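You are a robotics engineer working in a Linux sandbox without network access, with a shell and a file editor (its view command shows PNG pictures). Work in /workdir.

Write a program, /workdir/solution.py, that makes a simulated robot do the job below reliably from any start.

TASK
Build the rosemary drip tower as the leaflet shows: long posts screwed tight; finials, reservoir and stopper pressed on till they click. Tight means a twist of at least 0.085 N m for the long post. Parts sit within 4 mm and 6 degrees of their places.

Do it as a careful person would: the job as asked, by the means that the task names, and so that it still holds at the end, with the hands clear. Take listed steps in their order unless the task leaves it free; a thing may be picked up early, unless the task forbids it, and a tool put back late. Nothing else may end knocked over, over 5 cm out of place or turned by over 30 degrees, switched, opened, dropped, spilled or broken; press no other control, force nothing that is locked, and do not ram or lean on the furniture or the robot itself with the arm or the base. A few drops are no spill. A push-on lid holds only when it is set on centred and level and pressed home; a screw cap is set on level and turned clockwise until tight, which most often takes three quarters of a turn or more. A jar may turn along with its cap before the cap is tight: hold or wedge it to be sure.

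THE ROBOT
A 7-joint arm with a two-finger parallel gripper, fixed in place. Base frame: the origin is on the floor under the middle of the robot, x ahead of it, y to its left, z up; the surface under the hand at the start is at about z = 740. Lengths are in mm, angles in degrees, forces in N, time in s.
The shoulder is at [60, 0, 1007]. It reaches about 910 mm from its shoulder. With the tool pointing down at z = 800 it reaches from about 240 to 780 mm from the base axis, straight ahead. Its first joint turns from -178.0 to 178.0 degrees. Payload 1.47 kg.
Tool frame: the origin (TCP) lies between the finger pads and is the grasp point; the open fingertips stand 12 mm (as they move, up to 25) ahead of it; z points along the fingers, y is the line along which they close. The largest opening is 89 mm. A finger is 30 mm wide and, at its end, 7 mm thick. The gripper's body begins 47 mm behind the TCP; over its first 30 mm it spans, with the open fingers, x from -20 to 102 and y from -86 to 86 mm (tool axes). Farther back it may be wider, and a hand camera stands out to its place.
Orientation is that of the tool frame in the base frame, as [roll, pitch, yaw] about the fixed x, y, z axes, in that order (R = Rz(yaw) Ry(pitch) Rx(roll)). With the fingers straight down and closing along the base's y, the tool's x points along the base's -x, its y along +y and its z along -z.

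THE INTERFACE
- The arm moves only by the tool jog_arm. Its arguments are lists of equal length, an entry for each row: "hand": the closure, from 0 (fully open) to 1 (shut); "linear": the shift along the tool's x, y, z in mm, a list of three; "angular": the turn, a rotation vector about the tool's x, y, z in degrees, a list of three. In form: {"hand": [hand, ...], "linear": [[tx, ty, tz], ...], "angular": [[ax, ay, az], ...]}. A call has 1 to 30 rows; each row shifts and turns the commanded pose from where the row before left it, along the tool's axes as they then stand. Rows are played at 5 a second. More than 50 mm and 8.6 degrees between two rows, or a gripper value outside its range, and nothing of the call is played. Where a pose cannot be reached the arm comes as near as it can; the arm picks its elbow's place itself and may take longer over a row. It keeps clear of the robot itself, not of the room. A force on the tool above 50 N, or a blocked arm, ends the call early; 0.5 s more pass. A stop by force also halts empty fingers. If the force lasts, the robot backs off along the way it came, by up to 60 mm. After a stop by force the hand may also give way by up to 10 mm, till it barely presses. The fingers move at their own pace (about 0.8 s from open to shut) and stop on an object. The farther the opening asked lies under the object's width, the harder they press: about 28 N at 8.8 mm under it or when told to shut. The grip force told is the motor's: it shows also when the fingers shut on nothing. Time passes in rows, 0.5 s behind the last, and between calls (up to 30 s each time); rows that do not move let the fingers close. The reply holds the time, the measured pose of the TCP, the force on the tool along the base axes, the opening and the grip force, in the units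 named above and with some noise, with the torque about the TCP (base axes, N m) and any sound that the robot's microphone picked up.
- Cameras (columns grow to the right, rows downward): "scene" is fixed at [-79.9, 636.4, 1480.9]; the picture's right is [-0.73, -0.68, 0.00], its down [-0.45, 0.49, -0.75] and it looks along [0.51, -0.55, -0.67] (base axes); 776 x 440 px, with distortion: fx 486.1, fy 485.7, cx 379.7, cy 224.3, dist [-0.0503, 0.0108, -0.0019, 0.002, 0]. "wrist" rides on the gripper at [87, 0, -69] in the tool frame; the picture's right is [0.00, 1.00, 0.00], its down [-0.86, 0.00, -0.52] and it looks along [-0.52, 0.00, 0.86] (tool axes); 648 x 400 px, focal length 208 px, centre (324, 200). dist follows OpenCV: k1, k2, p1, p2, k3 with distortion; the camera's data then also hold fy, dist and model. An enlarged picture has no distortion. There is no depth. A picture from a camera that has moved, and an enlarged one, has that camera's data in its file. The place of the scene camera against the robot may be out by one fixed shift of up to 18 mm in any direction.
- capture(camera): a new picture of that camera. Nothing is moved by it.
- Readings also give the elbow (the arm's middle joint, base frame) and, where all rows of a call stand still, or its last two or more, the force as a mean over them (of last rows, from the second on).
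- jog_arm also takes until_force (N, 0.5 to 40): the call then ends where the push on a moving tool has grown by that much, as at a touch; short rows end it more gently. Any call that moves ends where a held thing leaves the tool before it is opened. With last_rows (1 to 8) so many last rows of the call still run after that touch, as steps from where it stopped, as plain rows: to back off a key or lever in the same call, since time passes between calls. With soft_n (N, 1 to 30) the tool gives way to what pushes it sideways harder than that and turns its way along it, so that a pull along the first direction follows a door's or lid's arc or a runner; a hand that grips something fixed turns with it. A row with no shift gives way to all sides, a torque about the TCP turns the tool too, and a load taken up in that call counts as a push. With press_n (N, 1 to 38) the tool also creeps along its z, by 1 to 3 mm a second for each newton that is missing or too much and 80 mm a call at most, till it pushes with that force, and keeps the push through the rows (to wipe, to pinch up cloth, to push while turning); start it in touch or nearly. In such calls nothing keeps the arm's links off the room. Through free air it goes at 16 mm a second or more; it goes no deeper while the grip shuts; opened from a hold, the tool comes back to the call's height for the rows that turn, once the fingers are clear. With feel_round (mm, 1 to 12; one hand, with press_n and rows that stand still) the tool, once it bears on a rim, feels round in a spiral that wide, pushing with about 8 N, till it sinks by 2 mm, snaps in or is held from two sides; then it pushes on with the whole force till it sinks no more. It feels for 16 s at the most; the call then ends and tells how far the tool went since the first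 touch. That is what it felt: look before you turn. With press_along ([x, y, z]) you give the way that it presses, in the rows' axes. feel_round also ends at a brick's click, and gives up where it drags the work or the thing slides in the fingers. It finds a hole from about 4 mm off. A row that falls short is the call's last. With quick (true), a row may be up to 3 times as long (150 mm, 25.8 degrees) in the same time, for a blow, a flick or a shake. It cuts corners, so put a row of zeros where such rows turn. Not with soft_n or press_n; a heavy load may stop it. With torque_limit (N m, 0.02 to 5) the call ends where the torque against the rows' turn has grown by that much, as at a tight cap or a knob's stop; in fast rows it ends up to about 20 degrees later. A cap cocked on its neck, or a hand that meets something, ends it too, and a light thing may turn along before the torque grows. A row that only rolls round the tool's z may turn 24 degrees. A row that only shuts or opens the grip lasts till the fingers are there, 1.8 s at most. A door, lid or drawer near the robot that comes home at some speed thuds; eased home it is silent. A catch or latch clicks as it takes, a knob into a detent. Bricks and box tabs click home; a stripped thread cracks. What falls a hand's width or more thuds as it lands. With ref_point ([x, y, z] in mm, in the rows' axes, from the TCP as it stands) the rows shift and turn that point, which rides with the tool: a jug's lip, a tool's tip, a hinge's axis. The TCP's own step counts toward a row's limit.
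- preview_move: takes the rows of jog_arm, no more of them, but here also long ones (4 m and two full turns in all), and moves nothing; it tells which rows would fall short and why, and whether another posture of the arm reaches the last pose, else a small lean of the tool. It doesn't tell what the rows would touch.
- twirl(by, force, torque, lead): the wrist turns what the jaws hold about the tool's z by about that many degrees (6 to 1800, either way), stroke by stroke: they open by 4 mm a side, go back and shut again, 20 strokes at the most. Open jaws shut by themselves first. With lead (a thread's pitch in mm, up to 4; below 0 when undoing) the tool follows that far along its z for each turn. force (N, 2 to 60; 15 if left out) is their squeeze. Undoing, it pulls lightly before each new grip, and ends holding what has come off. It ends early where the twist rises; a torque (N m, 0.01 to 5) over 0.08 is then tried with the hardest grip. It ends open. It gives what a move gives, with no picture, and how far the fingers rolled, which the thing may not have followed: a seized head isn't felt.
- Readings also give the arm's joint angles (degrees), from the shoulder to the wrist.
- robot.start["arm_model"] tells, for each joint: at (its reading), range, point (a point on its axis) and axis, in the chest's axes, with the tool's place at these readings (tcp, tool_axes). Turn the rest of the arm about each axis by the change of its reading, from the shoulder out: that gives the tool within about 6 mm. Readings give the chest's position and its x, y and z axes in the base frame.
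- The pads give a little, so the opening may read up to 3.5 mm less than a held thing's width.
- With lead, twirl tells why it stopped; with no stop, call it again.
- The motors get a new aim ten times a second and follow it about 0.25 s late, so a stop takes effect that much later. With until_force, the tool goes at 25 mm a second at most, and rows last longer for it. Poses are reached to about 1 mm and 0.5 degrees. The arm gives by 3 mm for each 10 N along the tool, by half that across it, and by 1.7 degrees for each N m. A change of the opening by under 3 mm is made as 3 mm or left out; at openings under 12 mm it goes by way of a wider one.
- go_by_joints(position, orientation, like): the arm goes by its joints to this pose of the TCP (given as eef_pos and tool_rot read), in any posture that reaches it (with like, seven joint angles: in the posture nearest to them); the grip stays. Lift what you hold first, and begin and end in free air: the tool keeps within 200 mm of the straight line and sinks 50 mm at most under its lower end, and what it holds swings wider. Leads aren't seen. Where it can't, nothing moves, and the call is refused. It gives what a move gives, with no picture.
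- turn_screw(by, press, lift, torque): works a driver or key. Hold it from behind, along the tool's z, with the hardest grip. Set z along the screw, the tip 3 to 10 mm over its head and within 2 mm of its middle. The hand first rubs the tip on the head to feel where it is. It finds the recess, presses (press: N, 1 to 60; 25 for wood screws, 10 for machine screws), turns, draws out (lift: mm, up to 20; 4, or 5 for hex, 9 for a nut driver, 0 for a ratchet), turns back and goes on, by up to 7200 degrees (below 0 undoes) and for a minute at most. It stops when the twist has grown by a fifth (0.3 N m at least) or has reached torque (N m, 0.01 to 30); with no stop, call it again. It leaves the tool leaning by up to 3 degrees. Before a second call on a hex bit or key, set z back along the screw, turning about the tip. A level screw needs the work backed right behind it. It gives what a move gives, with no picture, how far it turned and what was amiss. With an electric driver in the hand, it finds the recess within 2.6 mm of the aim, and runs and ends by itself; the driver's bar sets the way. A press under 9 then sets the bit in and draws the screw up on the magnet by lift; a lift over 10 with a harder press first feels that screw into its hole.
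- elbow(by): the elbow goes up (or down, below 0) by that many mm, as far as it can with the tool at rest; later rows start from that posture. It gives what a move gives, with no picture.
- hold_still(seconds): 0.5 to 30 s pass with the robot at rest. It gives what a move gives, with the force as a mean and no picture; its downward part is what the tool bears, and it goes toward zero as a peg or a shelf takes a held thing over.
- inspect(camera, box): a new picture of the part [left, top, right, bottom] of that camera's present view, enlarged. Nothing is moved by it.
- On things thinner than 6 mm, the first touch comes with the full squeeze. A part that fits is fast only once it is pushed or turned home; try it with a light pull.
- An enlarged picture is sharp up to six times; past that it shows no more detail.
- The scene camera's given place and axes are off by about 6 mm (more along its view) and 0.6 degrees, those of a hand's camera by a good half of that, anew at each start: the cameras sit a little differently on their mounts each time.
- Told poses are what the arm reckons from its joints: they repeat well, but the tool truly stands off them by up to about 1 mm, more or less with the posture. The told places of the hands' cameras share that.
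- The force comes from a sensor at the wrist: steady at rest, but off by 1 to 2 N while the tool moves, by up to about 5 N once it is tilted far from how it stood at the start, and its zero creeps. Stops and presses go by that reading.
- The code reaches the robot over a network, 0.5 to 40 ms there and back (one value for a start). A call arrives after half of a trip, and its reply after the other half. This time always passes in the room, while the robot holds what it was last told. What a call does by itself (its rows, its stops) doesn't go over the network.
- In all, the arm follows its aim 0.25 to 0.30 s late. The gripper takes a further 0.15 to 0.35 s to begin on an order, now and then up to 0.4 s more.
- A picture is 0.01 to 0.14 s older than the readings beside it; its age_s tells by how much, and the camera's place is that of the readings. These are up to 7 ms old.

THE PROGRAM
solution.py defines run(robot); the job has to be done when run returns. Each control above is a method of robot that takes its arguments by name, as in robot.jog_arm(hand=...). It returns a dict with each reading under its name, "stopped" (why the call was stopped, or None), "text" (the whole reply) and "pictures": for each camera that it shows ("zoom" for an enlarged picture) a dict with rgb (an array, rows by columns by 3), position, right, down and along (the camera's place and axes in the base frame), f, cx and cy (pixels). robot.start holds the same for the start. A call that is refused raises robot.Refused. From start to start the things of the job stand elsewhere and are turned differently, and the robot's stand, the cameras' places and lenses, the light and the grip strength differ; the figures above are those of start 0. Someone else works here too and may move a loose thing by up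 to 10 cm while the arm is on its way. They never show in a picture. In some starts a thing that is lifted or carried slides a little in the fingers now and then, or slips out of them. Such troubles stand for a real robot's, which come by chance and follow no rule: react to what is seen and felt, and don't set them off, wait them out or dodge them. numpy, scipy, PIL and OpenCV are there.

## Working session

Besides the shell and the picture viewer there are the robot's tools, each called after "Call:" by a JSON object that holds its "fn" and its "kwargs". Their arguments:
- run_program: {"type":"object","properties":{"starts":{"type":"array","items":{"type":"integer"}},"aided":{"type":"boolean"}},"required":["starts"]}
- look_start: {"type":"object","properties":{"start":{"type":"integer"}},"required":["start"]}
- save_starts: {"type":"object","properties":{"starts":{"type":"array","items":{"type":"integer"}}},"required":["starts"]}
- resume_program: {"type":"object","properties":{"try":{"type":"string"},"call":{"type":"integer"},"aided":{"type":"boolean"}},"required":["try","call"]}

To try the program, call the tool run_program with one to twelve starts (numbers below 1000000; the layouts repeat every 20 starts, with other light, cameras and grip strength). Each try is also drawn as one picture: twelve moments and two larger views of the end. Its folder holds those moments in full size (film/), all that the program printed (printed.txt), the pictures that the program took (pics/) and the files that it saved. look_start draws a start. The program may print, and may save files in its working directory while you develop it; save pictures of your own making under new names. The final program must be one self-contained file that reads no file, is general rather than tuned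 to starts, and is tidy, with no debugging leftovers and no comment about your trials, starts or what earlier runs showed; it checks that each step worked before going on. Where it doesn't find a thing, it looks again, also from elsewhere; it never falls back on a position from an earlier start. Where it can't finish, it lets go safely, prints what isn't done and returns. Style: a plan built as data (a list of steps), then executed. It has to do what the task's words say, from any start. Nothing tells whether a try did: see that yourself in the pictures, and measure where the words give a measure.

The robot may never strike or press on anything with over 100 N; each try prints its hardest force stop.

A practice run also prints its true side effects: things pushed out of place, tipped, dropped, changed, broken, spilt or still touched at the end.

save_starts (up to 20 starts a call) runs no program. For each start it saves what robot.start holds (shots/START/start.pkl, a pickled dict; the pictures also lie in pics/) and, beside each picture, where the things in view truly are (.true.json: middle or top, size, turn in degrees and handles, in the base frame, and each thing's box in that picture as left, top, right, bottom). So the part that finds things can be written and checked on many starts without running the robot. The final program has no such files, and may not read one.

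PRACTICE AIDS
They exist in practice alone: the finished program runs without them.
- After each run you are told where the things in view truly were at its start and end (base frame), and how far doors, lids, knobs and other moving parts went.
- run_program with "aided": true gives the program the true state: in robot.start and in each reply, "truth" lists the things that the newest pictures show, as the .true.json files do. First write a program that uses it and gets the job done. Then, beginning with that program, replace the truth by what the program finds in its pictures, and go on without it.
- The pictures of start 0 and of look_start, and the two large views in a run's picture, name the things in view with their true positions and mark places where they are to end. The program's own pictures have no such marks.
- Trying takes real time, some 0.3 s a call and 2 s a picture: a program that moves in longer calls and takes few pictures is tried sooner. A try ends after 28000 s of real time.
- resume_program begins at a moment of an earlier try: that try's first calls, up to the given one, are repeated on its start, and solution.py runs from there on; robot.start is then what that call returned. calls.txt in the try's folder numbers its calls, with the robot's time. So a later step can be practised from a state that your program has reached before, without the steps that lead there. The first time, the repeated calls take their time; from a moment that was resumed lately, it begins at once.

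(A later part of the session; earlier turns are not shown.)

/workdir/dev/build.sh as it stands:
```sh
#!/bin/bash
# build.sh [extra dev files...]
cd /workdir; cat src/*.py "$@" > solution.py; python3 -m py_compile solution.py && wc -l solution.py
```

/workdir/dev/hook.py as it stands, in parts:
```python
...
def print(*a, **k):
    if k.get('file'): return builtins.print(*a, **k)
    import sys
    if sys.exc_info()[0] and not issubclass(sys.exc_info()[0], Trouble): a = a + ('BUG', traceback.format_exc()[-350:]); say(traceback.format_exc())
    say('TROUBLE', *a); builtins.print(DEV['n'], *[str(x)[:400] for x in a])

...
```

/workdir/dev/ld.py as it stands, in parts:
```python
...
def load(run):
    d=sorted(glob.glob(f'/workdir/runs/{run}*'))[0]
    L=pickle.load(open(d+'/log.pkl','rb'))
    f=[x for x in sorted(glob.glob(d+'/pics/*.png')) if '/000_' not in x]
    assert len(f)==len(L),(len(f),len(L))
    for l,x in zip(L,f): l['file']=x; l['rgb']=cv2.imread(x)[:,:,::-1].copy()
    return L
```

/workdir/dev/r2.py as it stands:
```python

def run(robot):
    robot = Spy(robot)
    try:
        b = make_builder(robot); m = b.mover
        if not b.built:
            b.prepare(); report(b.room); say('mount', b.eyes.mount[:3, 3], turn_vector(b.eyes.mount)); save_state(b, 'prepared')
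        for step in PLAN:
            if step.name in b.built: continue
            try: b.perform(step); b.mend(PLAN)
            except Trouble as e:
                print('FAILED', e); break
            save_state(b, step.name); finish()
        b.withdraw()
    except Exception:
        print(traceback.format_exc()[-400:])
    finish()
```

Call:
{"fn": "run_program", "kwargs": {"starts": [58,59,60,61,62,63,64,65,66,67,68,69], "aided": false}}

```text
start 58: the program ran to its end; ended at 1089 s after 550 calls; force stops 0; side effects: none; picture: runs/031_start58/film.png
truly, at the start (base frame, mm): tower base middle [313.0, 267.0, 757.0], turned -38.0 degrees; short post middle [223.0, 599.0, 791.0], turned -44.0 degrees; short post middle [262.0, 560.0, 791.0], turned -44.0 degrees; short post middle [301.0, 522.0, 791.0], turned -44.0 degrees; ring shelf middle [648.0, 291.0, 745.0], turned 53.0 degrees; ring shelf middle [793.0, 30.0, 745.0], turned 158.0 degrees; drip dish middle [164.0, 545.0, 747.0], turned 129.0 degrees; small carafe middle [27.0, 570.0, 773.0], turned 58.0 degrees; infusion cup middle [279.0, 432.0, 770.0], turned 139.0 degrees; steel filter middle [461.0, 312.0, 766.0], turned -45.0 degrees; rosemary pod middle [467.0, 98.0, 769.0], turned 53.0 degrees; spreader lid middle [398.0, 381.0, 748.0], turned 111.0 degrees; drip valve middle [435.0, 172.0, 761.0], turned -25.0 degrees; long post middle [260.0, 638.0, 810.0], turned -44.0 degrees; finial middle [436.0, 518.0, 751.0], turned 70.0 degrees; long post middle [300.0, 599.0, 810.0], turned -44.0 degrees
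truly, at the end (base frame, mm): tower base middle [313.0, 266.0, 757.0], turned -39.0 degrees; short post middle [333.0, 216.0, 923.0], turned -38.0 degrees; short post middle [260.0, 275.0, 923.0], turned -98.0 degrees; short post middle [348.0, 308.0, 923.0], turned -68.0 degrees; ring shelf middle [313.0, 267.0, 873.0], turned 81.0 degrees; ring shelf middle [314.0, 267.0, 953.0], turned -39.0 degrees; drip dish middle [314.0, 266.0, 766.0], turned 105.0 degrees; small carafe middle [315.0, 266.0, 796.0], turned 34.0 degrees; infusion cup middle [313.0, 266.0, 874.0], turned 130.0 degrees; steel filter middle [313.0, 267.0, 888.0], turned -38.0 degrees; drip valve middle [314.0, 268.0, 968.0], turned -4.0 degrees; long post middle [332.0, 216.0, 828.0], turned -76.0 degrees; finial middle [260.0, 275.0, 969.0], turned 77.0 degrees; long post middle [260.0, 275.0, 828.0], turned -58.0 degrees; finial middle [333.0, 216.0, 969.0], turned -130.0 degrees; long post middle [347.0, 308.0, 828.0], turned -60.0 degrees
The tower is built.

start 59: the program ran to its end; ended at 1298 s after 646 calls; force stops 0; side effects: none; picture: runs/031_start59/film.png
truly, at the start (base frame, mm): tower base middle [443.0, 442.0, 757.0], turned -42.0 degrees; short post middle [320.0, 671.0, 791.0], turned -52.0 degrees; short post middle [354.0, 628.0, 791.0], turned -52.0 degrees; short post middle [388.0, 584.0, 791.0], turned -52.0 degrees; ring shelf middle [645.0, 373.0, 745.0], turned -49.0 degrees; ring shelf middle [825.0, 180.0, 745.0], turned -111.0 degrees; drip dish middle [88.0, 645.0, 747.0], turned 100.0 degrees; small carafe middle [306.0, 803.0, 773.0], turned 88.0 degrees; infusion cup middle [263.0, 420.0, 770.0], turned 140.0 degrees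; steel filter middle [256.0, 597.0, 766.0], turned -38.0 degrees; rosemary pod middle [687.0, 64.0, 769.0], turned 168.0 degrees; spreader lid middle [554.0, 247.0, 748.0], turned 48.0 degrees; drip valve middle [557.0, 144.0, 761.0], turned -49.0 degrees; long post middle [363.0, 704.0, 810.0], turned -52.0 degrees; finial middle [214.0, 455.0, 751.0], turned 18.0 degrees; long post middle [396.0, 661.0, 810.0], turned -52.0 degrees
truly, at the end (base frame, mm): tower base middle [443.0, 442.0, 757.0], turned -42.0 degrees; short post middle [390.0, 453.0, 923.0], turned -109.0 degrees; ring shelf middle [443.0, 442.0, 873.0], turned -42.0 degrees; ring shelf middle [443.0, 442.0, 953.0], turned -42.0 degrees; drip dish middle [443.0, 443.0, 766.0], turned 59.0 degrees; small carafe middle [443.0, 443.0, 796.0], turned -74.0 degrees; infusion cup middle [443.0, 442.0, 874.0], turned 129.0 degrees; steel filter middle [443.0, 442.0, 888.0], turned -65.0 degrees; drip valve middle [443.0, 442.0, 968.0], turned -16.0 degrees; long post middle [459.0, 391.0, 828.0], turned -57.0 degrees; finial middle [459.0, 390.0, 969.0], turned -25.0 degrees; long post middle [390.0, 453.0, 827.0], turned -79.0 degrees; finial middle [390.0, 453.0, 969.0], turned -35.0 degrees; long post middle [479.0, 482.0, 827.0], turned -78.0 degrees; finial middle [479.0, 482.0, 969.0], turned 47.0 degrees; amber reservoir middle [443.0, 442.0, 1016.0], turned 3.0 degrees
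drip valve: the drip valve isn't where it was
The tower is built.

start 60: the program ran to its end; ended at 1322 s after 620 calls; force stops 0; side effects: none; picture: runs/031_start60/film.png
truly, at the start (base frame, mm): tower base middle [478.0, 42.0, 757.0], turned -88.0 degrees; short post middle [494.0, 400.0, 791.0], turned -87.0 degrees; short post middle [497.0, 345.0, 791.0], turned -87.0 degrees; short post middle [500.0, 291.0, 791.0], turned -87.0 degrees; ring shelf middle [559.0, -161.0, 745.0], turned -22.0 degrees; ring shelf middle [631.0, -360.0, 745.0], turned 144.0 degrees; drip dish middle [368.0, 205.0, 747.0], turned -61.0 degrees; small carafe middle [719.0, 346.0, 773.0], turned 22.0 degrees; infusion cup middle [344.0, 444.0, 770.0], turned -35.0 degrees; steel filter middle [308.0, 108.0, 766.0], turned -40.0 degrees; rosemary pod middle [489.0, 220.0, 769.0], turned 42.0 degrees; spreader lid middle [332.0, -50.0, 748.0], turned -42.0 degrees; drip valve middle [437.0, -354.0, 761.0], turned -74.0 degrees; long post middle [548.0, 403.0, 810.0], turned -87.0 degrees; finial middle [657.0, 386.0, 751.0], turned 86.0 degrees; long post middle [551.0, 348.0, 810.0], turned -87.0 degrees
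truly, at the end (base frame, mm): tower base middle [478.0, 42.0, 757.0], turned -88.0 degrees; short post middle [532.0, 44.0, 923.0], turned -129.0 degrees; short post middle [453.0, -6.0, 923.0], turned -100.0 degrees; short post middle [449.0, 87.0, 923.0], turned -83.0 degrees; ring shelf middle [478.0, 42.0, 873.0], turned 32.0 degrees; ring shelf middle [479.0, 41.0, 953.0], turned 152.0 degrees; drip dish middle [478.0, 42.0, 766.0], turned -94.0 degrees; small carafe middle [479.0, 43.0, 796.0], turned 55.0 degrees; infusion cup middle [479.0, 42.0, 874.0], turned -92.0 degrees; steel filter middle [479.0, 42.0, 888.0], turned -68.0 degrees; drip valve middle [480.0, 42.0, 968.0], turned -26.0 degrees; long post middle [532.0, 44.0, 828.0], turned -124.0 degrees; finial middle [532.0, 44.0, 969.0], turned 73.0 degrees; long post middle [452.0, -6.0, 828.0], turned -124.0 degrees; finial middle [453.0, -6.0, 969.0], turned -87.0 degrees; long post middle [449.0, 87.0, 828.0], turned -23.0 degrees
long post 1: the long post slipped from the fingers
drip dish: the drip dish isn't where it was
short post 1: the short post slipped from the fingers
The tower is built.

start 61: the program ran to its end; ended at 1335 s after 728 calls; force stops 0; side effects: dt tank broken; picture: runs/031_start61/film.png
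truly, at the start (base frame, mm): tower base middle [447.0, 407.0, 757.0], turned -33.0 degrees; short post middle [278.0, 596.0, 791.0], turned -16.0 degrees; short post middle [331.0, 582.0, 791.0], turned -16.0 degrees; short post middle [384.0, 567.0, 791.0], turned -16.0 degrees; ring shelf middle [583.0, 264.0, 745.0], turned -36.0 degrees; ring shelf middle [847.0, 222.0, 745.0], turned -127.0 degrees; drip dish middle [182.0, 461.0, 747.0], turned -46.0 degrees; small carafe middle [290.0, 471.0, 773.0], turned -5.0 degrees; infusion cup middle [314.0, 260.0, 770.0], turned 136.0 degrees; steel filter middle [283.0, 341.0, 766.0], turned -134.0 degrees; rosemary pod middle [580.0, 3.0, 769.0], turned -144.0 degrees; spreader lid middle [697.0, 162.0, 748.0], turned 80.0 degrees; drip valve middle [558.0, 90.0, 761.0], turned 32.0 degrees; long post middle [292.0, 648.0, 810.0], turned -16.0 degrees; finial middle [631.0, 385.0, 751.0], turned -73.0 degrees; long post middle [345.0, 634.0, 810.0], turned -16.0 degrees
truly, at the end (base frame, mm): tower base middle [447.0, 407.0, 757.0], turned -33.0 degrees; short post middle [477.0, 453.0, 923.0], turned -19.0 degrees; short post middle [394.0, 411.0, 923.0], turned -19.0 degrees; ring shelf middle [448.0, 408.0, 873.0], turned -33.0 degrees; ring shelf middle [448.0, 407.0, 953.0], turned -154.0 degrees; drip dish middle [448.0, 408.0, 766.0], turned -64.0 degrees; small carafe middle [447.0, 407.0, 796.0], turned -8.0 degrees; infusion cup middle [447.0, 408.0, 874.0], turned 133.0 degrees; steel filter middle [448.0, 408.0, 888.0], turned -153.0 degrees; spreader lid middle [448.0, 408.0, 922.0], turned 107.0 degrees; drip valve middle [448.0, 407.0, 968.0], turned 58.0 degrees; long post middle [477.0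, 453.0, 828.0], turned -80.0 degrees; finial middle [472.0, 360.0, 969.0], turned -122.0 degrees; long post middle [393.0, 410.0, 827.0], turned -63.0 degrees; finial middle [394.0, 411.0, 969.0], turned 30.0 degrees; long post middle [472.0, 359.0, 827.0], turned -32.0 degrees
lower shelf: the ring shelf slipped from the fingers
reservoir: the reservoir slipped from the fingers
reservoir: the reservoir slipped from the fingers
giving up: no reservoir can be found
Not done: reservoir, stopper

start 62: the program ran to its end; ended at 1129 s after 585 calls; force stops 0; side effects: none; picture: runs/031_start62/film.png
truly, at the start (base frame, mm): tower base middle [376.0, 432.0, 757.0], turned 131.0 degrees; short post middle [176.0, 637.0, 791.0], turned -35.0 degrees; short post middle [222.0, 606.0, 791.0], turned -35.0 degrees; short post middle [267.0, 575.0, 791.0], turned -35.0 degrees; ring shelf middle [511.0, 303.0, 745.0], turned -42.0 degrees; ring shelf middle [724.0, 248.0, 745.0], turned -142.0 degrees; drip dish middle [-50.0, 642.0, 747.0], turned 106.0 degrees; small carafe middle [231.0, 255.0, 773.0], turned -47.0 degrees; infusion cup middle [47.0, 573.0, 770.0], turned -170.0 degrees; steel filter middle [141.0, 497.0, 766.0], turned -100.0 degrees; rosemary pod middle [245.0, 348.0, 769.0], turned -163.0 degrees; spreader lid middle [294.0, 300.0, 748.0], turned 60.0 degrees; drip valve middle [460.0, 95.0, 761.0], turned -146.0 degrees; long post middle [207.0, 682.0, 810.0], turned -35.0 degrees; finial middle [133.0, 391.0, 751.0], turned 170.0 degrees; long post middle [252.0, 650.0, 810.0], turned -35.0 degrees
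truly, at the end (base frame, mm): tower base middle [376.0, 432.0, 757.0], turned 131.0 degrees; short post middle [335.0, 397.0, 923.0], turned -69.0 degrees; short post middle [366.0, 485.0, 923.0], turned -39.0 degrees; ring shelf middle [376.0, 433.0, 873.0], turned 11.0 degrees; ring shelf middle [377.0, 433.0, 953.0], turned -109.0 degrees; drip dish middle [377.0, 432.0, 766.0], turned 57.0 degrees; small carafe middle [378.0, 432.0, 796.0], turned -126.0 degrees; infusion cup middle [376.0, 432.0, 874.0], turned 156.0 degrees; steel filter middle [376.0, 433.0, 888.0], turned -119.0 degrees; drip valve middle [377.0, 433.0, 968.0], turned -106.0 degrees; finial middle [366.0, 485.0, 969.0], turned 152.0 degrees; long post middle [335.0, 397.0, 827.0], turned -69.0 degrees; finial middle [335.0, 397.0, 969.0], turned 88.0 degrees; long post middle [366.0, 485.0, 828.0], turned -57.0 degrees; finial middle [427.0, 415.0, 969.0], turned -119.0 degrees; amber reservoir middle [377.0, 433.0, 1016.0], turned 101.0 degrees
The tower is built.

start 63: the program ran to its end; ended at 1165 s after 596 calls; force stops 0; side effects: none; picture: runs/031_start63/film.png
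truly, at the start (base frame, mm): tower base middle [300.0, 301.0, 757.0], turned 146.0 degrees; short post middle [188.0, 580.0, 791.0], turned -46.0 degrees; short post middle [226.0, 540.0, 791.0], turned -46.0 degrees; short post middle [263.0, 501.0, 791.0], turned -46.0 degrees; ring shelf middle [589.0, 274.0, 745.0], turned -53.0 degrees; ring shelf middle [783.0, 232.0, 745.0], turned 47.0 degrees; drip dish middle [24.0, 481.0, 747.0], turned -52.0 degrees; small carafe middle [153.0, 463.0, 773.0], turned 71.0 degrees; infusion cup middle [90.0, 399.0, 770.0], turned -47.0 degrees; steel filter middle [76.0, 635.0, 766.0], turned -88.0 degrees; rosemary pod middle [460.0, 350.0, 769.0], turned 76.0 degrees; spreader lid middle [572.0, 98.0, 748.0], turned -61.0 degrees; drip valve middle [472.0, 183.0, 761.0], turned -88.0 degrees; long post middle [227.0, 618.0, 810.0], turned -46.0 degrees; finial middle [373.0, 488.0, 751.0], turned 86.0 degrees; long post middle [265.0, 578.0, 810.0], turned -46.0 degrees
truly, at the end (base frame, mm): tower base middle [299.0, 303.0, 757.0], turned 146.0 degrees; ring shelf middle [298.0, 303.0, 873.0], turned 26.0 degrees; ring shelf middle [299.0, 304.0, 953.0], turned 26.0 degrees; drip valve middle [298.0, 305.0, 968.0], turned -61.0 degrees; finial middle [269.0, 259.0, 969.0], turned 65.0 degrees; finial middle [353.0, 300.0, 969.0], turned 105.0 degrees; finial middle [275.0, 352.0, 969.0], turned -169.0 degrees; amber reservoir middle [298.0, 305.0, 1016.0], turned -124.0 degrees; stopper middle [298.0, 305.0, 1056.0], turned -4.0 degrees
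The tower is built.

start 64: the program ran to its end; ended at 1354 s after 733 calls; force stops 0; side effects: none; picture: runs/031_start64/film.png
truly, at the start (base frame, mm): tower base middle [516.0, -17.0, 757.0], turned -85.0 degrees; short post middle [452.0, 254.0, 791.0], turned -75.0 degrees; short post middle [466.0, 201.0, 791.0], turned -75.0 degrees; short post middle [479.0, 148.0, 791.0], turned -75.0 degrees; ring shelf middle [546.0, -231.0, 745.0], turned 105.0 degrees; ring shelf middle [598.0, -423.0, 745.0], turned -76.0 degrees; drip dish middle [363.0, 111.0, 747.0], turned 178.0 degrees; small carafe middle [257.0, 112.0, 773.0], turned 120.0 degrees; infusion cup middle [305.0, 212.0, 770.0], turned 149.0 degrees; steel filter middle [478.0, 367.0, 766.0], turned -33.0 degrees; rosemary pod middle [312.0, -301.0, 769.0], turned 127.0 degrees; spreader lid middle [391.0, -502.0, 748.0], turned 88.0 degrees; drip valve middle [413.0, -361.0, 761.0], turned 168.0 degrees; long post middle [504.0, 268.0, 810.0], turned -75.0 degrees; finial middle [546.0, 389.0, 751.0], turned 147.0 degrees; long post middle [518.0, 214.0, 810.0], turned -75.0 degrees
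truly, at the end (base frame, mm): tower base middle [517.0, -18.0, 757.0], turned -85.0 degrees; short post middle [494.0, -67.0, 923.0], turned 149.0 degrees; short post middle [486.0, 27.0, 923.0], turned -145.0 degrees; ring shelf middle [517.0, -17.0, 873.0], turned 155.0 degrees; ring shelf middle [518.0, -18.0, 953.0], turned -85.0 degrees; drip dish middle [518.0, -18.0, 766.0], turned 62.0 degrees; small carafe middle [519.0, -18.0, 796.0], turned 95.0 degrees; infusion cup middle [518.0, -17.0, 874.0], turned 108.0 degrees; steel filter middle [519.0, -17.0, 888.0], turned -73.0 degrees; drip valve middle [519.0, -18.0, 968.0], turned -156.0 degrees; long post middle [570.0, -13.0, 828.0], turned -96.0 degrees; finial middle [571.0, -13.0, 969.0], turned 95.0 degrees; long post middle [494.0, -67.0, 828.0], turned -127.0 degrees; finial middle [486.0, 27.0, 969.0], turned -107.0 degrees; long post middle [486.0, 27.0, 828.0], turned -111.0 degrees; finial middle [494.0, -67.0, 969.0], turned 71.0 degrees
short post 2: the short post doesn't go in
The tower is built.

start 65: the program ran to its end; ended at 1224 s after 577 calls; force stops 0; side effects: none; picture: runs/031_start65/film.png
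truly, at the start (base frame, mm): tower base middle [467.0, 145.0, 757.0], turned -124.0 degrees; short post middle [524.0, 415.0, 791.0], turned -85.0 degrees; short post middle [528.0, 360.0, 791.0], turned -85.0 degrees; short post middle [532.0, 305.0, 791.0], turned -85.0 degrees; ring shelf middle [481.0, -148.0, 745.0], turned -96.0 degrees; ring shelf middle [583.0, -356.0, 745.0], turned 142.0 degrees; drip dish middle [499.0, 588.0, 747.0], turned -134.0 degrees; small carafe middle [426.0, 389.0, 773.0], turned -65.0 degrees; infusion cup middle [379.0, 601.0, 770.0], turned 73.0 degrees; steel filter middle [292.0, 267.0, 766.0], turned -32.0 degrees; rosemary pod middle [308.0, 70.0, 769.0], turned -3.0 degrees; spreader lid middle [436.0, -330.0, 748.0], turned -143.0 degrees; drip valve middle [327.0, -229.0, 761.0], turned -106.0 degrees; long post middle [577.0, 419.0, 810.0], turned -85.0 degrees; finial middle [343.0, 378.0, 751.0], turned 57.0 degrees; long post middle [582.0, 364.0, 810.0], turned -85.0 degrees
truly, at the end (base frame, mm): tower base middle [468.0, 145.0, 757.0], turned -123.0 degrees; short post middle [420.0, 121.0, 923.0], turned -119.0 degrees; short post middle [471.0, 200.0, 923.0], turned -75.0 degrees; ring shelf middle [468.0, 146.0, 873.0], turned -3.0 degrees; ring shelf middle [469.0, 146.0, 953.0], turned -123.0 degrees; drip dish middle [468.0, 146.0, 766.0], turned 103.0 degrees; small carafe middle [467.0, 147.0, 796.0], turned -24.0 degrees; infusion cup middle [469.0, 146.0, 874.0], turned 40.0 degrees; steel filter middle [470.0, 146.0, 888.0], turned -50.0 degrees; drip valve middle [469.0, 146.0, 968.0], turned -49.0 degrees; finial middle [471.0, 200.0, 969.0], turned 9.0 degrees; long post middle [419.0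, 121.0, 828.0], turned -45.0 degrees; finial middle [513.0, 116.0, 969.0], turned 155.0 degrees; long post middle [471.0, 199.0, 828.0], turned -99.0 degrees; finial middle [420.0, 121.0, 969.0], turned 83.0 degrees; amber reservoir middle [469.0, 146.0, 1016.0], turned -33.0 degrees
long post 2: the long post slipped from the fingers
The tower is built.

start 66: the program ran to its end; ended at 1379 s after 716 calls; force stops 0; side effects: none; picture: runs/031_start66/film.png
truly, at the start (base frame, mm): tower base middle [423.0, 427.0, 757.0], turned 41.0 degrees; short post middle [158.0, 667.0, 791.0], turned -28.0 degrees; short post middle [206.0, 641.0, 791.0], turned -28.0 degrees; short post middle [255.0, 615.0, 791.0], turned -28.0 degrees; ring shelf middle [584.0, 306.0, 745.0], turned -62.0 degrees; ring shelf middle [801.0, 180.0, 745.0], turned 58.0 degrees; drip dish middle [275.0, 516.0, 747.0], turned 23.0 degrees; small carafe middle [58.0, 481.0, 773.0], turned 55.0 degrees; infusion cup middle [148.0, 546.0, 770.0], turned 106.0 degrees; steel filter middle [227.0, 364.0, 766.0], turned 158.0 degrees; spreader lid middle [421.0, 87.0, 748.0], turned 84.0 degrees; drip valve middle [340.0, 295.0, 761.0], turned 2.0 degrees; long post middle [183.0, 715.0, 810.0], turned -28.0 degrees; finial middle [170.0, 447.0, 751.0], turned 74.0 degrees; long post middle [232.0, 689.0, 810.0], turned -28.0 degrees; finial middle [185.0, 319.0, 751.0], turned -17.0 degrees
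truly, at the end (base frame, mm): tower base middle [421.0, 426.0, 757.0], turned 41.0 degrees; short post middle [404.0, 374.0, 923.0], turned -78.0 degrees; short post middle [386.0, 466.0, 923.0], turned -46.0 degrees; ring shelf middle [421.0, 425.0, 873.0], turned -79.0 degrees; ring shelf middle [422.0, 425.0, 953.0], turned 41.0 degrees; drip dish middle [421.0, 425.0, 766.0], turned -26.0 degrees; small carafe middle [422.0, 424.0, 796.0], turned 36.0 degrees; infusion cup middle [422.0, 424.0, 874.0], turned 89.0 degrees; steel filter middle [422.0, 425.0, 888.0], turned 161.0 degrees; drip valve middle [423.0, 424.0, 968.0], turned 42.0 degrees; finial middle [475.0, 436.0, 969.0], turned -146.0 degrees; long post middle [404.0, 374.0, 827.0], turned -77.0 degrees; finial middle [386.0, 466.0, 969.0], turned -37.0 degrees; long post middle [386.0, 466.0, 828.0], turned -75.0 degrees; finial middle [404.0, 374.0, 969.0], turned 151.0 degrees; amber reservoir middle [422.0, 424.0, 1016.0], turned -140.0 degrees
finial 3: the finial slipped from the fingers
The tower is built.

start 67: the program ran to its end; ended at 1311 s after 703 calls; force stops 0; side effects: none; picture: runs/031_start67/film.png
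truly, at the start (base frame, mm): tower base middle [495.0, 387.0, 757.0], turned -136.0 degrees; short post middle [239.0, 614.0, 791.0], turned -13.0 degrees; short post middle [293.0, 601.0, 791.0], turned -13.0 degrees; short post middle [346.0, 589.0, 791.0], turned -13.0 degrees; ring shelf middle [679.0, 267.0, 745.0], turned -49.0 degrees; ring shelf middle [837.0, 121.0, 745.0], turned -12.0 degrees; drip dish middle [108.0, 615.0, 747.0], turned 34.0 degrees; small carafe middle [243.0, 506.0, 773.0], turned -46.0 degrees; infusion cup middle [274.0, 414.0, 770.0], turned -54.0 degrees; steel filter middle [127.0, 490.0, 766.0], turned -130.0 degrees; rosemary pod middle [584.0, 195.0, 769.0], turned 149.0 degrees; spreader lid middle [517.0, 138.0, 748.0], turned 121.0 degrees; drip valve middle [358.0, 217.0, 761.0], turned 73.0 degrees; long post middle [251.0, 666.0, 810.0], turned -13.0 degrees; finial middle [163.0, 383.0, 751.0], turned -122.0 degrees; long post middle [305.0, 654.0, 810.0], turned -13.0 degrees
truly, at the end (base frame, mm): tower base middle [496.0, 387.0, 757.0], turned -136.0 degrees; short post middle [511.0, 439.0, 923.0], turned 58.0 degrees; short post middle [444.0, 375.0, 923.0], turned -14.0 degrees; short post middle [534.0, 349.0, 923.0], turned -105.0 degrees; ring shelf middle [497.0, 388.0, 873.0], turned -17.0 degrees; ring shelf middle [497.0, 387.0, 953.0], turned -16.0 degrees; drip dish middle [496.0, 387.0, 766.0], turned 137.0 degrees; small carafe middle [496.0, 387.0, 796.0], turned -47.0 degrees; infusion cup middle [497.0, 387.0, 874.0], turned -71.0 degrees; steel filter middle [498.0, 387.0, 888.0], turned -161.0 degrees; spreader lid middle [496.0, 386.0, 923.0], turned 149.0 degrees; drip valve middle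 [497.0, 387.0, 968.0], turned 87.0 degrees; long post middle [511.0, 439.0, 828.0], turned -3.0 degrees; finial middle [444.0, 375.0, 969.0], turned -138.0 degrees; long post middle [444.0, 374.0, 828.0], turned -3.0 degrees; finial middle [534.0, 349.0, 969.0], turned -53.0 degrees
short post 1: the short post doesn't go in
The tower is built.

start 68: the program ran to its end; ended at 1300 s after 635 calls; force stops 0; side effects: none; picture: runs/031_start68/film.png
truly, at the start (base frame, mm): tower base middle [552.0, 376.0, 757.0], turned 134.0 degrees; short post middle [303.0, 610.0, 791.0], turned -42.0 degrees; short post middle [344.0, 573.0, 791.0], turned -42.0 degrees; short post middle [385.0, 536.0, 791.0], turned -42.0 degrees; ring shelf middle [692.0, 237.0, 745.0], turned -35.0 degrees; ring shelf middle [889.0, 166.0, 745.0], turned 95.0 degrees; drip dish middle [412.0, 772.0, 747.0], turned -95.0 degrees; small carafe middle [431.0, 452.0, 773.0], turned -167.0 degrees; infusion cup middle [329.0, 410.0, 770.0], turned -134.0 degrees; steel filter middle [207.0, 445.0, 766.0], turned 165.0 degrees; rosemary pod middle [406.0, 173.0, 769.0], turned -59.0 degrees; spreader lid middle [578.0, 26.0, 748.0], turned -102.0 degrees; drip valve middle [556.0, 120.0, 761.0], turned 145.0 degrees; long post middle [339.0, 650.0, 810.0], turned -42.0 degrees; finial middle [463.0, 267.0, 751.0], turned -66.0 degrees; long post middle [380.0, 613.0, 810.0], turned -42.0 degrees
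truly, at the end (base frame, mm): tower base middle [553.0, 377.0, 757.0], turned 134.0 degrees; short post middle [514.0, 340.0, 923.0], turned -90.0 degrees; short post middle [540.0, 429.0, 923.0], turned -43.0 degrees; ring shelf middle [553.0, 377.0, 873.0], turned 14.0 degrees; ring shelf middle [553.0, 378.0, 953.0], turned 134.0 degrees; drip dish middle [553.0, 377.0, 766.0], turned -82.0 degrees; small carafe middle [555.0, 377.0, 796.0], turned 131.0 degrees; infusion cup middle [552.0, 377.0, 874.0], turned -151.0 degrees; steel filter middle [552.0, 377.0, 888.0], turned 133.0 degrees; drip valve middle [553.0, 379.0, 968.0], turned 173.0 degrees; finial middle [514.0, 340.0, 969.0], turned -38.0 degrees; long post middle [514.0, 339.0, 827.0], turned -87.0 degrees; finial middle [604.0, 362.0, 969.0], turned -78.0 degrees; long post middle [540.0, 429.0, 828.0], turned -82.0 degrees; finial middle [540.0, 429.0, 969.0], turned 91.0 degrees; amber reservoir middle [553.0, 379.0, 1016.0], turned 115.0 degrees
reservoir: the reservoir isn't where it was
The tower is built.

start 69: the program ran to its end; ended at 1155 s after 582 calls; force stops 0; side effects: none; picture: runs/031_start69/film.png
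truly, at the start (base frame, mm): tower base middle [289.0, 394.0, 757.0], turned -43.0 degrees; short post middle [262.0, 608.0, 791.0], turned -48.0 degrees; short post middle [298.0, 567.0, 791.0], turned -48.0 degrees; short post middle [335.0, 526.0, 791.0], turned -48.0 degrees; ring shelf middle [572.0, 280.0, 745.0], turned -46.0 degrees; ring shelf middle [615.0, 24.0, 745.0], turned 132.0 degrees; drip dish middle [63.0, 679.0, 747.0], turned 131.0 degrees; small carafe middle [-12.0, 642.0, 773.0], turned 154.0 degrees; infusion cup middle [100.0, 501.0, 770.0], turned 145.0 degrees; steel filter middle [429.0, 227.0, 766.0], turned -155.0 degrees; rosemary pod middle [657.0, 348.0, 769.0], turned -72.0 degrees; spreader lid middle [456.0, 353.0, 748.0], turned -87.0 degrees; drip valve middle [430.0, 75.0, 761.0], turned 159.0 degrees; long post middle [302.0, 644.0, 810.0], turned -48.0 degrees; finial middle [243.0, 796.0, 751.0], turned 80.0 degrees; long post middle [339.0, 603.0, 810.0], turned -48.0 degrees
truly, at the end (base frame, mm): tower base middle [288.0, 394.0, 757.0], turned -42.0 degrees; short post middle [304.0, 343.0, 923.0], turned -46.0 degrees; short post middle [235.0, 406.0, 923.0], turned -107.0 degrees; short post middle [324.0, 434.0, 923.0], turned -60.0 degrees; ring shelf middle [288.0, 396.0, 953.0], turned -42.0 degrees; ring shelf middle [287.0, 394.0, 873.0], turned -163.0 degrees; drip dish middle [288.0, 395.0, 766.0], turned -106.0 degrees; small carafe middle [288.0, 396.0, 796.0], turned 172.0 degrees; infusion cup middle [288.0, 394.0, 874.0], turned 118.0 degrees; steel filter middle [288.0, 395.0, 888.0], turned -122.0 degrees; spreader lid middle [288.0, 395.0, 922.0], turned -69.0 degrees; drip valve middle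 [288.0, 396.0, 968.0], turned -154.0 degrees; long post middle [304.0, 343.0, 827.0], turned -75.0 degrees; finial middle [304.0, 343.0, 969.0], turned -97.0 degrees; long post middle [235.0, 406.0, 827.0], turned -59.0 degrees; finial middle [235.0, 406.0, 969.0], turned 8.0 degrees
The tower is built.
```

```bash
cd /workdir && cp solution.py dev/final_031.py; cat runs/031_start61/printed.txt; sed -n '560,660p' runs/031_start61/calls.txt | awk '{printf "%s:%s:%s ",$1,$2,substr($4,1,4)}'; ls runs/031_start61 runs/031_start61/film; python3 -c "
import cv2
im=cv2.imread('/workdir/runs/031_start61/film.png'); print(im.shape); cv2.imwrite('/tmp/a.png',cv2.resize(im,None,fx=.75,fy=.75,interpolation=cv2.INTER_AREA))"
```

```text
lower shelf: the ring shelf slipped from the fingers
reservoir: the reservoir slipped from the fingers
reservoir: the reservoir slipped from the fingers
giving up: no reservoir can be found
Not done: reservoir, stopper
560:1055.8:jog_ 561:1056.9:jog_ 562:1058.0:jog_ 563:1059.2:jog_ 564:1060.3:jog_ 565:1061.9:jog_ 566:1063.0:jog_ 567:1064.3:jog_ 568:1064.7:insp 569:1067.5:jog_ 570:1069.7:go_b 571:1070.8:go_b 572:1077.0:jog_ 573:1077.3:insp 574:1078.1:jog_ 575:1079.8:jog_ 576:1081.2:jog_ 577:1082.4:jog_ 578:1084.1:go_b 579:1086.0:go_b 580:1086.3:insp 581:1087.0:insp 582:1087.9:jog_ 583:1089.6:jog_ 584:1093.5:jog_ 585:1094.7:jog_ 586:1095.6:jog_ 587:1096.5:jog_ 588:1097.5:jog_ 589:1098.4:jog_ 590:1099.8:jog_ 591:1100.9:jog_ 592:1102.2:jog_ 593:1102.5:insp 594:1105.1:jog_ 595:1106.1:go_b 596:1107.5:jog_ 597:1110.8:jog_ 598:1111.9:jog_ 599:1113.0:jog_ 600:1114.2:jog_ 601:1115.3:jog_ 602:1116.5:jog_ 603:1118.2:jog_ 604:1119.5:jog_ 605:1120.8:jog_ 606:1121.1:insp 607:1122.8:jog_ 608:1125.3:go_b 609:1127.2:jog_ 610:1127.5:insp 611:1128.3:jog_ 612:1130.3:jog_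 613:1131.6:jog_ 614:1132.9:jog_ 615:1135.0:go_b 616:1137.2:go_b 617:1137.5:insp 618:1138.3:insp 619:1140.0:jog_ 620:1142.1:jog_ 621:1146.9:jog_ 622:1148.0:jog_ 623:1150.2:jog_ 624:1150.9:jog_ 625:1152.0:jog_ 626:1153.4:jog_ 627:1153.7:insp 628:1156.8:go_b 629:1158.8:jog_ 630:1160.1:jog_ 631:1160.4:insp 632:1161.2:jog_ 633:1163.9:jog_ 634:1165.8:jog_ 635:1167.3:jog_ 636:1167.7:insp 637:1169.2:go_b 638:1173.8:go_b 639:1175.0:jog_ 640:1175.3:insp 641:1176.5:jog_ 642:1179.7:jog_ 643:1182.3:jog_ 644:1183.5:jog_ 645:1185.2:jog_ 646:1187.2:go_b 647:1190.7:go_b 648:1191.6:go_b 649:1192.8:jog_ 650:1193.1:insp 651:1193.9:jog_ 652:1196.6:jog_ 653:1198.5:jog_ 654:1200.0:jog_ 655:1200.3:jog_ 656:1201.7:jog_ 657:1202.0:insp 658:1207.2:jog_ 659:1208.1:jog_ 660:1209.4:jog_ runs/031_start61:
calls.txt
film
film.png
pics
printed.txt
solution.py

runs/031_start61/film:
00_0s.png
01_34s.png
02_83s.png
03_110s.png
04_275s.png
05_402s.png
06_472s.png
07_582s.png
08_724s.png
09_898s.png
10_1106s.png
11_1335s.png
(1000, 1280, 3)
```

View /tmp/a.png

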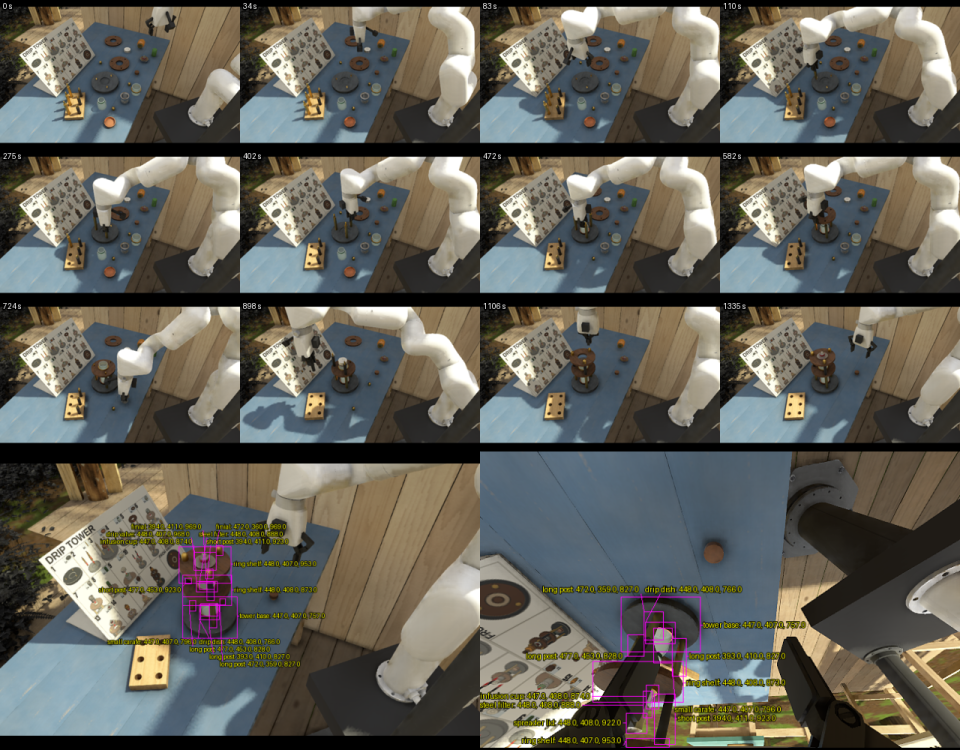

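```bash
cd /workdir/dev && ./build.sh dev/hook.py dev/r2.py
```

```text
2190 solution.py
```

Call:
{"fn": "run_program", "kwargs": {"starts": [61,64,67], "aided": true}}

```text
start 61: the program ran to its end; ended at 1137 s after 605 calls; force stops 0; side effects: none; picture: runs/032_start61/film.png
truly, at the start (base frame, mm): tower base middle [447.0, 407.0, 757.0], turned -33.0 degrees; short post middle [278.0, 596.0, 791.0], turned -16.0 degrees; short post middle [331.0, 582.0, 791.0], turned -16.0 degrees; short post middle [384.0, 567.0, 791.0], turned -16.0 degrees; ring shelf middle [583.0, 264.0, 745.0], turned -36.0 degrees; ring shelf middle [847.0, 222.0, 745.0], turned -127.0 degrees; drip dish middle [182.0, 461.0, 747.0], turned -46.0 degrees; small carafe middle [290.0, 471.0, 773.0], turned -5.0 degrees; infusion cup middle [314.0, 260.0, 770.0], turned 136.0 degrees; steel filter middle [283.0, 341.0, 766.0], turned -134.0 degrees; rosemary pod middle [580.0, 3.0, 769.0], turned -144.0 degrees; spreader lid middle [697.0, 162.0, 748.0], turned 80.0 degrees; drip valve middle [558.0, 90.0, 761.0], turned 32.0 degrees; long post middle [292.0, 648.0, 810.0], turned -16.0 degrees; finial middle [631.0, 385.0, 751.0], turned -73.0 degrees; long post middle [345.0, 634.0, 810.0], turned -16.0 degrees
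truly, at the end (base frame, mm): tower base middle [447.0, 408.0, 757.0], turned -33.0 degrees; short post middle [477.0, 453.0, 923.0], turned -24.0 degrees; short post middle [393.0, 411.0, 923.0], turned -32.0 degrees; ring shelf middle [448.0, 408.0, 873.0], turned -33.0 degrees; ring shelf middle [448.0, 409.0, 953.0], turned -153.0 degrees; drip dish middle [448.0, 408.0, 766.0], turned -64.0 degrees; small carafe middle [448.0, 407.0, 796.0], turned -22.0 degrees; infusion cup middle [448.0, 408.0, 874.0], turned 133.0 degrees; steel filter middle [448.0, 408.0, 888.0], turned -153.0 degrees; drip valve middle [448.0, 409.0, 968.0], turned 60.0 degrees; long post middle [476.0, 453.0, 828.0], turned -79.0 degrees; finial middle [472.0, 360.0, 969.0], turned -61.0 degrees; long post middle [393.0, 410.0, 827.0], turned -63.0 degrees; finial middle [393.0, 411.0, 969.0], turned 30.0 degrees; long post middle [472.0, 360.0, 827.0], turned -32.0 degrees; finial middle [477.0, 453.0, 969.0], turned 160.0 degrees
136 carafe: the carafe isn't where it was

start 64: the program ran to its end; ended at 1193 s after 597 calls; force stops 0; side effects: none; picture: runs/032_start64/film.png
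truly, at the start (base frame, mm): tower base middle [516.0, -17.0, 757.0], turned -85.0 degrees; short post middle [452.0, 254.0, 791.0], turned -75.0 degrees; short post middle [466.0, 201.0, 791.0], turned -75.0 degrees; short post middle [479.0, 148.0, 791.0], turned -75.0 degrees; ring shelf middle [546.0, -231.0, 745.0], turned 105.0 degrees; ring shelf middle [598.0, -423.0, 745.0], turned -76.0 degrees; drip dish middle [363.0, 111.0, 747.0], turned 178.0 degrees; small carafe middle [257.0, 112.0, 773.0], turned 120.0 degrees; infusion cup middle [305.0, 212.0, 770.0], turned 149.0 degrees; steel filter middle [478.0, 367.0, 766.0], turned -33.0 degrees; rosemary pod middle [312.0, -301.0, 769.0], turned 127.0 degrees; spreader lid middle [391.0, -502.0, 748.0], turned 88.0 degrees; drip valve middle [413.0, -361.0, 761.0], turned 168.0 degrees; long post middle [504.0, 268.0, 810.0], turned -75.0 degrees; finial middle [546.0, 389.0, 751.0], turned 147.0 degrees; long post middle [518.0, 214.0, 810.0], turned -75.0 degrees
truly, at the end (base frame, mm): tower base middle [516.0, -18.0, 757.0], turned -85.0 degrees; short post middle [494.0, -67.0, 923.0], turned -87.0 degrees; short post middle [486.0, 26.0, 923.0], turned -146.0 degrees; ring shelf middle [517.0, -18.0, 873.0], turned 155.0 degrees; ring shelf middle [518.0, -18.0, 953.0], turned -85.0 degrees; drip dish middle [517.0, -18.0, 766.0], turned -177.0 degrees; small carafe middle [517.0, -18.0, 796.0], turned 95.0 degrees; infusion cup middle [518.0, -18.0, 874.0], turned 109.0 degrees; steel filter middle [518.0, -18.0, 888.0], turned -72.0 degrees; drip valve middle [518.0, -18.0, 968.0], turned -142.0 degrees; long post middle [570.0, -13.0, 828.0], turned -96.0 degrees; finial middle [570.0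, -13.0, 969.0], turned 97.0 degrees; long post middle [493.0, -67.0, 828.0], turned -125.0 degrees; finial middle [486.0, 26.0, 969.0], turned -108.0 degrees; long post middle [485.0, 27.0, 828.0], turned -112.0 degrees; finial middle [494.0, -67.0, 969.0], turned 101.0 degrees
506 reservoir: the reservoir slipped from the fingers

start 67: the program ran to its end; ended at 1353 s after 671 calls; force stops 0; side effects: none; picture: runs/032_start67/film.png
truly, at the start (base frame, mm): tower base middle [495.0, 387.0, 757.0], turned -136.0 degrees; short post middle [239.0, 614.0, 791.0], turned -13.0 degrees; short post middle [293.0, 601.0, 791.0], turned -13.0 degrees; short post middle [346.0, 589.0, 791.0], turned -13.0 degrees; ring shelf middle [679.0, 267.0, 745.0], turned -49.0 degrees; ring shelf middle [837.0, 121.0, 745.0], turned -12.0 degrees; drip dish middle [108.0, 615.0, 747.0], turned 34.0 degrees; small carafe middle [243.0, 506.0, 773.0], turned -46.0 degrees; infusion cup middle [274.0, 414.0, 770.0], turned -54.0 degrees; steel filter middle [127.0, 490.0, 766.0], turned -130.0 degrees; rosemary pod middle [584.0, 195.0, 769.0], turned 149.0 degrees; spreader lid middle [517.0, 138.0, 748.0], turned 121.0 degrees; drip valve middle [358.0, 217.0, 761.0], turned 73.0 degrees; long post middle [251.0, 666.0, 810.0], turned -13.0 degrees; finial middle [163.0, 383.0, 751.0], turned -122.0 degrees; long post middle [305.0, 654.0, 810.0], turned -13.0 degrees
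truly, at the end (base frame, mm): tower base middle [495.0, 387.0, 757.0], turned -136.0 degrees; short post middle [510.0, 440.0, 923.0], turned 46.0 degrees; short post middle [444.0, 374.0, 923.0], turned -14.0 degrees; short post middle [534.0, 349.0, 923.0], turned -89.0 degrees; ring shelf middle [496.0, 388.0, 873.0], turned -15.0 degrees; ring shelf middle [497.0, 388.0, 953.0], turned -15.0 degrees; drip dish middle [496.0, 387.0, 766.0], turned 138.0 degrees; small carafe middle [497.0, 387.0, 796.0], turned -107.0 degrees; infusion cup middle [496.0, 387.0, 874.0], turned -115.0 degrees; steel filter middle [496.0, 387.0, 888.0], turned 159.0 degrees; spreader lid middle [496.0, 387.0, 923.0], turned 105.0 degrees; drip valve middle [497.0, 388.0, 968.0], turned 57.0 degrees; long post middle [510.0, 439.0, 828.0], turned 25.0 degrees; finial middle [444.0, 374.0, 969.0], turned -138.0 degrees; long post middle [443.0, 374.0, 828.0], turned -65.0 degrees; finial middle [534.0, 349.0, 969.0], turned -54.0 degrees
56 long post 1: the long post slipped from the fingers
195 drip dish: the drip dish sits badly in the hand
```

```bash
cd /workdir && python3 - <<'E'
import glob,json
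F=sorted(glob.glob('runs/031_start61/pics/*.json'))
C=[l.split() for l in open('runs/031_start61/calls.txt') if 'inspect' in l]
F=[f for f in F if '/000_' not in f]; print(len(F),len(C))
for f,c in list(zip(F,C))[-52:-18]:
    j=json.load(open(f)); print(c[0],c[1],f.split('/')[-1][:3],j['position'],[round(x,2) for x in j['along']],round(j['f']))
E
sed -n '640,700p' runs/031_start61/calls.txt | awk '{printf "%s:%s:%s ",$1,$2,substr($4,1,4)}'
```

```text
145 145
507 975.0 543 [543.6, 508.7, 1099.5] [-0.39, -0.34, -0.86] 725
519 990.9 555 [542.3, 510.2, 1101.4] [-0.39, -0.35, -0.85] 683
532 1008.8 569 [538.8, 513.5, 1103.7] [-0.37, -0.37, -0.86] 665
536 1021.7 573 [296.5, 492.9, 882.5] [-0.26, -0.44, -0.86] 1244
543 1031.4 580 [459.5, 467.4, 1101.7] [-0.39, -0.34, -0.86] 1126
544 1032.1 581 [459.5, 467.5, 1101.7] [-0.39, -0.34, -0.86] 402
556 1047.8 593 [459.7, 467.8, 1101.8] [-0.39, -0.34, -0.86] 396
568 1064.7 606 [454.7, 470.9, 1103.9] [-0.37, -0.36, -0.86] 404
573 1077.3 611 [705.5, 429.7, 882.4] [-0.45, -0.26, -0.86] 1244
580 1086.3 618 [555.3, 334.0, 1099.1] [-0.49, 0.15, -0.86] 1185
581 1087.0 619 [555.4, 334.1, 1099.1] [-0.49, 0.15, -0.86] 669
593 1102.5 631 [554.3, 333.6, 1101.0] [-0.49, 0.16, -0.86] 667
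606 1121.1 645 [547.4, 316.7, 1105.6] [-0.45, 0.26, -0.86] 682
610 1127.5 649 [643.0, 113.4, 902.3] [-0.5, -0.13, -0.86] 916
617 1137.5 656 [515.4, 461.7, 1114.0] [-0.4, -0.34, -0.85] 706
618 1138.3 657 [515.4, 461.7, 1114.0] [-0.4, -0.34, -0.85] 575
627 1153.7 666 [513.7, 463.3, 1114.7] [-0.39, -0.33, -0.86] 579
631 1160.4 670 [790.1, -38.7, 889.6] [-0.44, 0.6, -0.67] 649
636 1167.7 676 [790.2, -37.7, 888.7] [-0.45, 0.6, -0.67] 571
640 1175.3 680 [584.3, -16.3, 965.0] [-0.34, 0.59, -0.73] 496
650 1193.1 690 [645.3, 29.3, 933.5] [-0.52, -0.0, -0.85] 763
657 1202.0 697 [645.7, 29.5, 953.1] [-0.52, -0.0, -0.86] 646
664 1214.4 704 [316.3, 477.6, 1197.0] [0.57, -0.31, -0.76] 641
666 1219.3 706 [524.8, 279.7, 1197.4] [-0.34, 0.55, -0.76] 640
668 1222.7 708 [559.5, 29.9, 1150.3] [-0.28, -0.02, -0.96] 350
670 1225.3 710 [575.6, 180.1, 1117.7] [-0.07, -0.64, -0.76] 380
672 1229.1 713 [594.0, -116.8, 1118.5] [-0.15, 0.63, -0.76] 382
674 1240.5 715 [426.2, 265.6, 948.3] [0.17, -0.51, -0.85] 374
676 1244.7 717 [502.1, 137.2, 937.6] [-0.4, 0.5, -0.76] 382
678 1248.7 719 [700.0, -27.3, 1180.4] [-0.27, 0.01, -0.96] 367
680 1250.4 721 [544.0, 128.1, 1180.5] [-0.27, -0.07, -0.96] 382
682 1252.8 723 [389.8, 283.3, 1179.5] [-0.21, -0.18, -0.96] 374
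684 1254.5 725 [233.5, 439.3, 1180.6] [-0.1, -0.26, -0.96] 374
686 1256.3 727 [78.8, 594.9, 1179.4] [-0.01, -0.28, -0.96] 368
640:1175.3:insp 641:1176.5:jog_ 642:1179.7:jog_ 643:1182.3:jog_ 644:1183.5:jog_ 645:1185.2:jog_ 646:1187.2:go_b 647:1190.7:go_b 648:1191.6:go_b 649:1192.8:jog_ 650:1193.1:insp 651:1193.9:jog_ 652:1196.6:jog_ 653:1198.5:jog_ 654:1200.0:jog_ 655:1200.3:jog_ 656:1201.7:jog_ 657:1202.0:insp 658:1207.2:jog_ 659:1208.1:jog_ 660:1209.4:jog_ 661:1210.9:go_b 662:1212.3:go_b 663:1214.1:jog_ 664:1214.4:insp 665:1219.0:go_b 666:1219.3:insp 667:1222.4:go_b 668:1222.7:insp 669:1225.0:go_b 670:1225.3:insp 671:1228.8:go_b 672:1229.1:insp 673:1240.2:go_b 674:1240.5:insp 675:1244.3:go_b 676:1244.7:insp 677:1248.4:go_b 678:1248.7:insp 679:1250.1:go_b 680:1250.4:insp 681:1252.5:go_b 682:1252.8:insp 683:1254.2:go_b 684:1254.5:insp 685:1256.0:go_b 686:1256.3:insp 687:1258.5:go_b 688:1258.8:insp 689:1260.1:go_b 690:1260.4:insp 691:1262.3:go_b 692:1262.6:insp 693:1263.8:go_b 694:1264.1:insp 695:1265.2:go_b 696:1265.5:insp 697:1279.1:go_b 698:1279.4:insp 699:1283.0:go_b 700:1283.3:insp 
```

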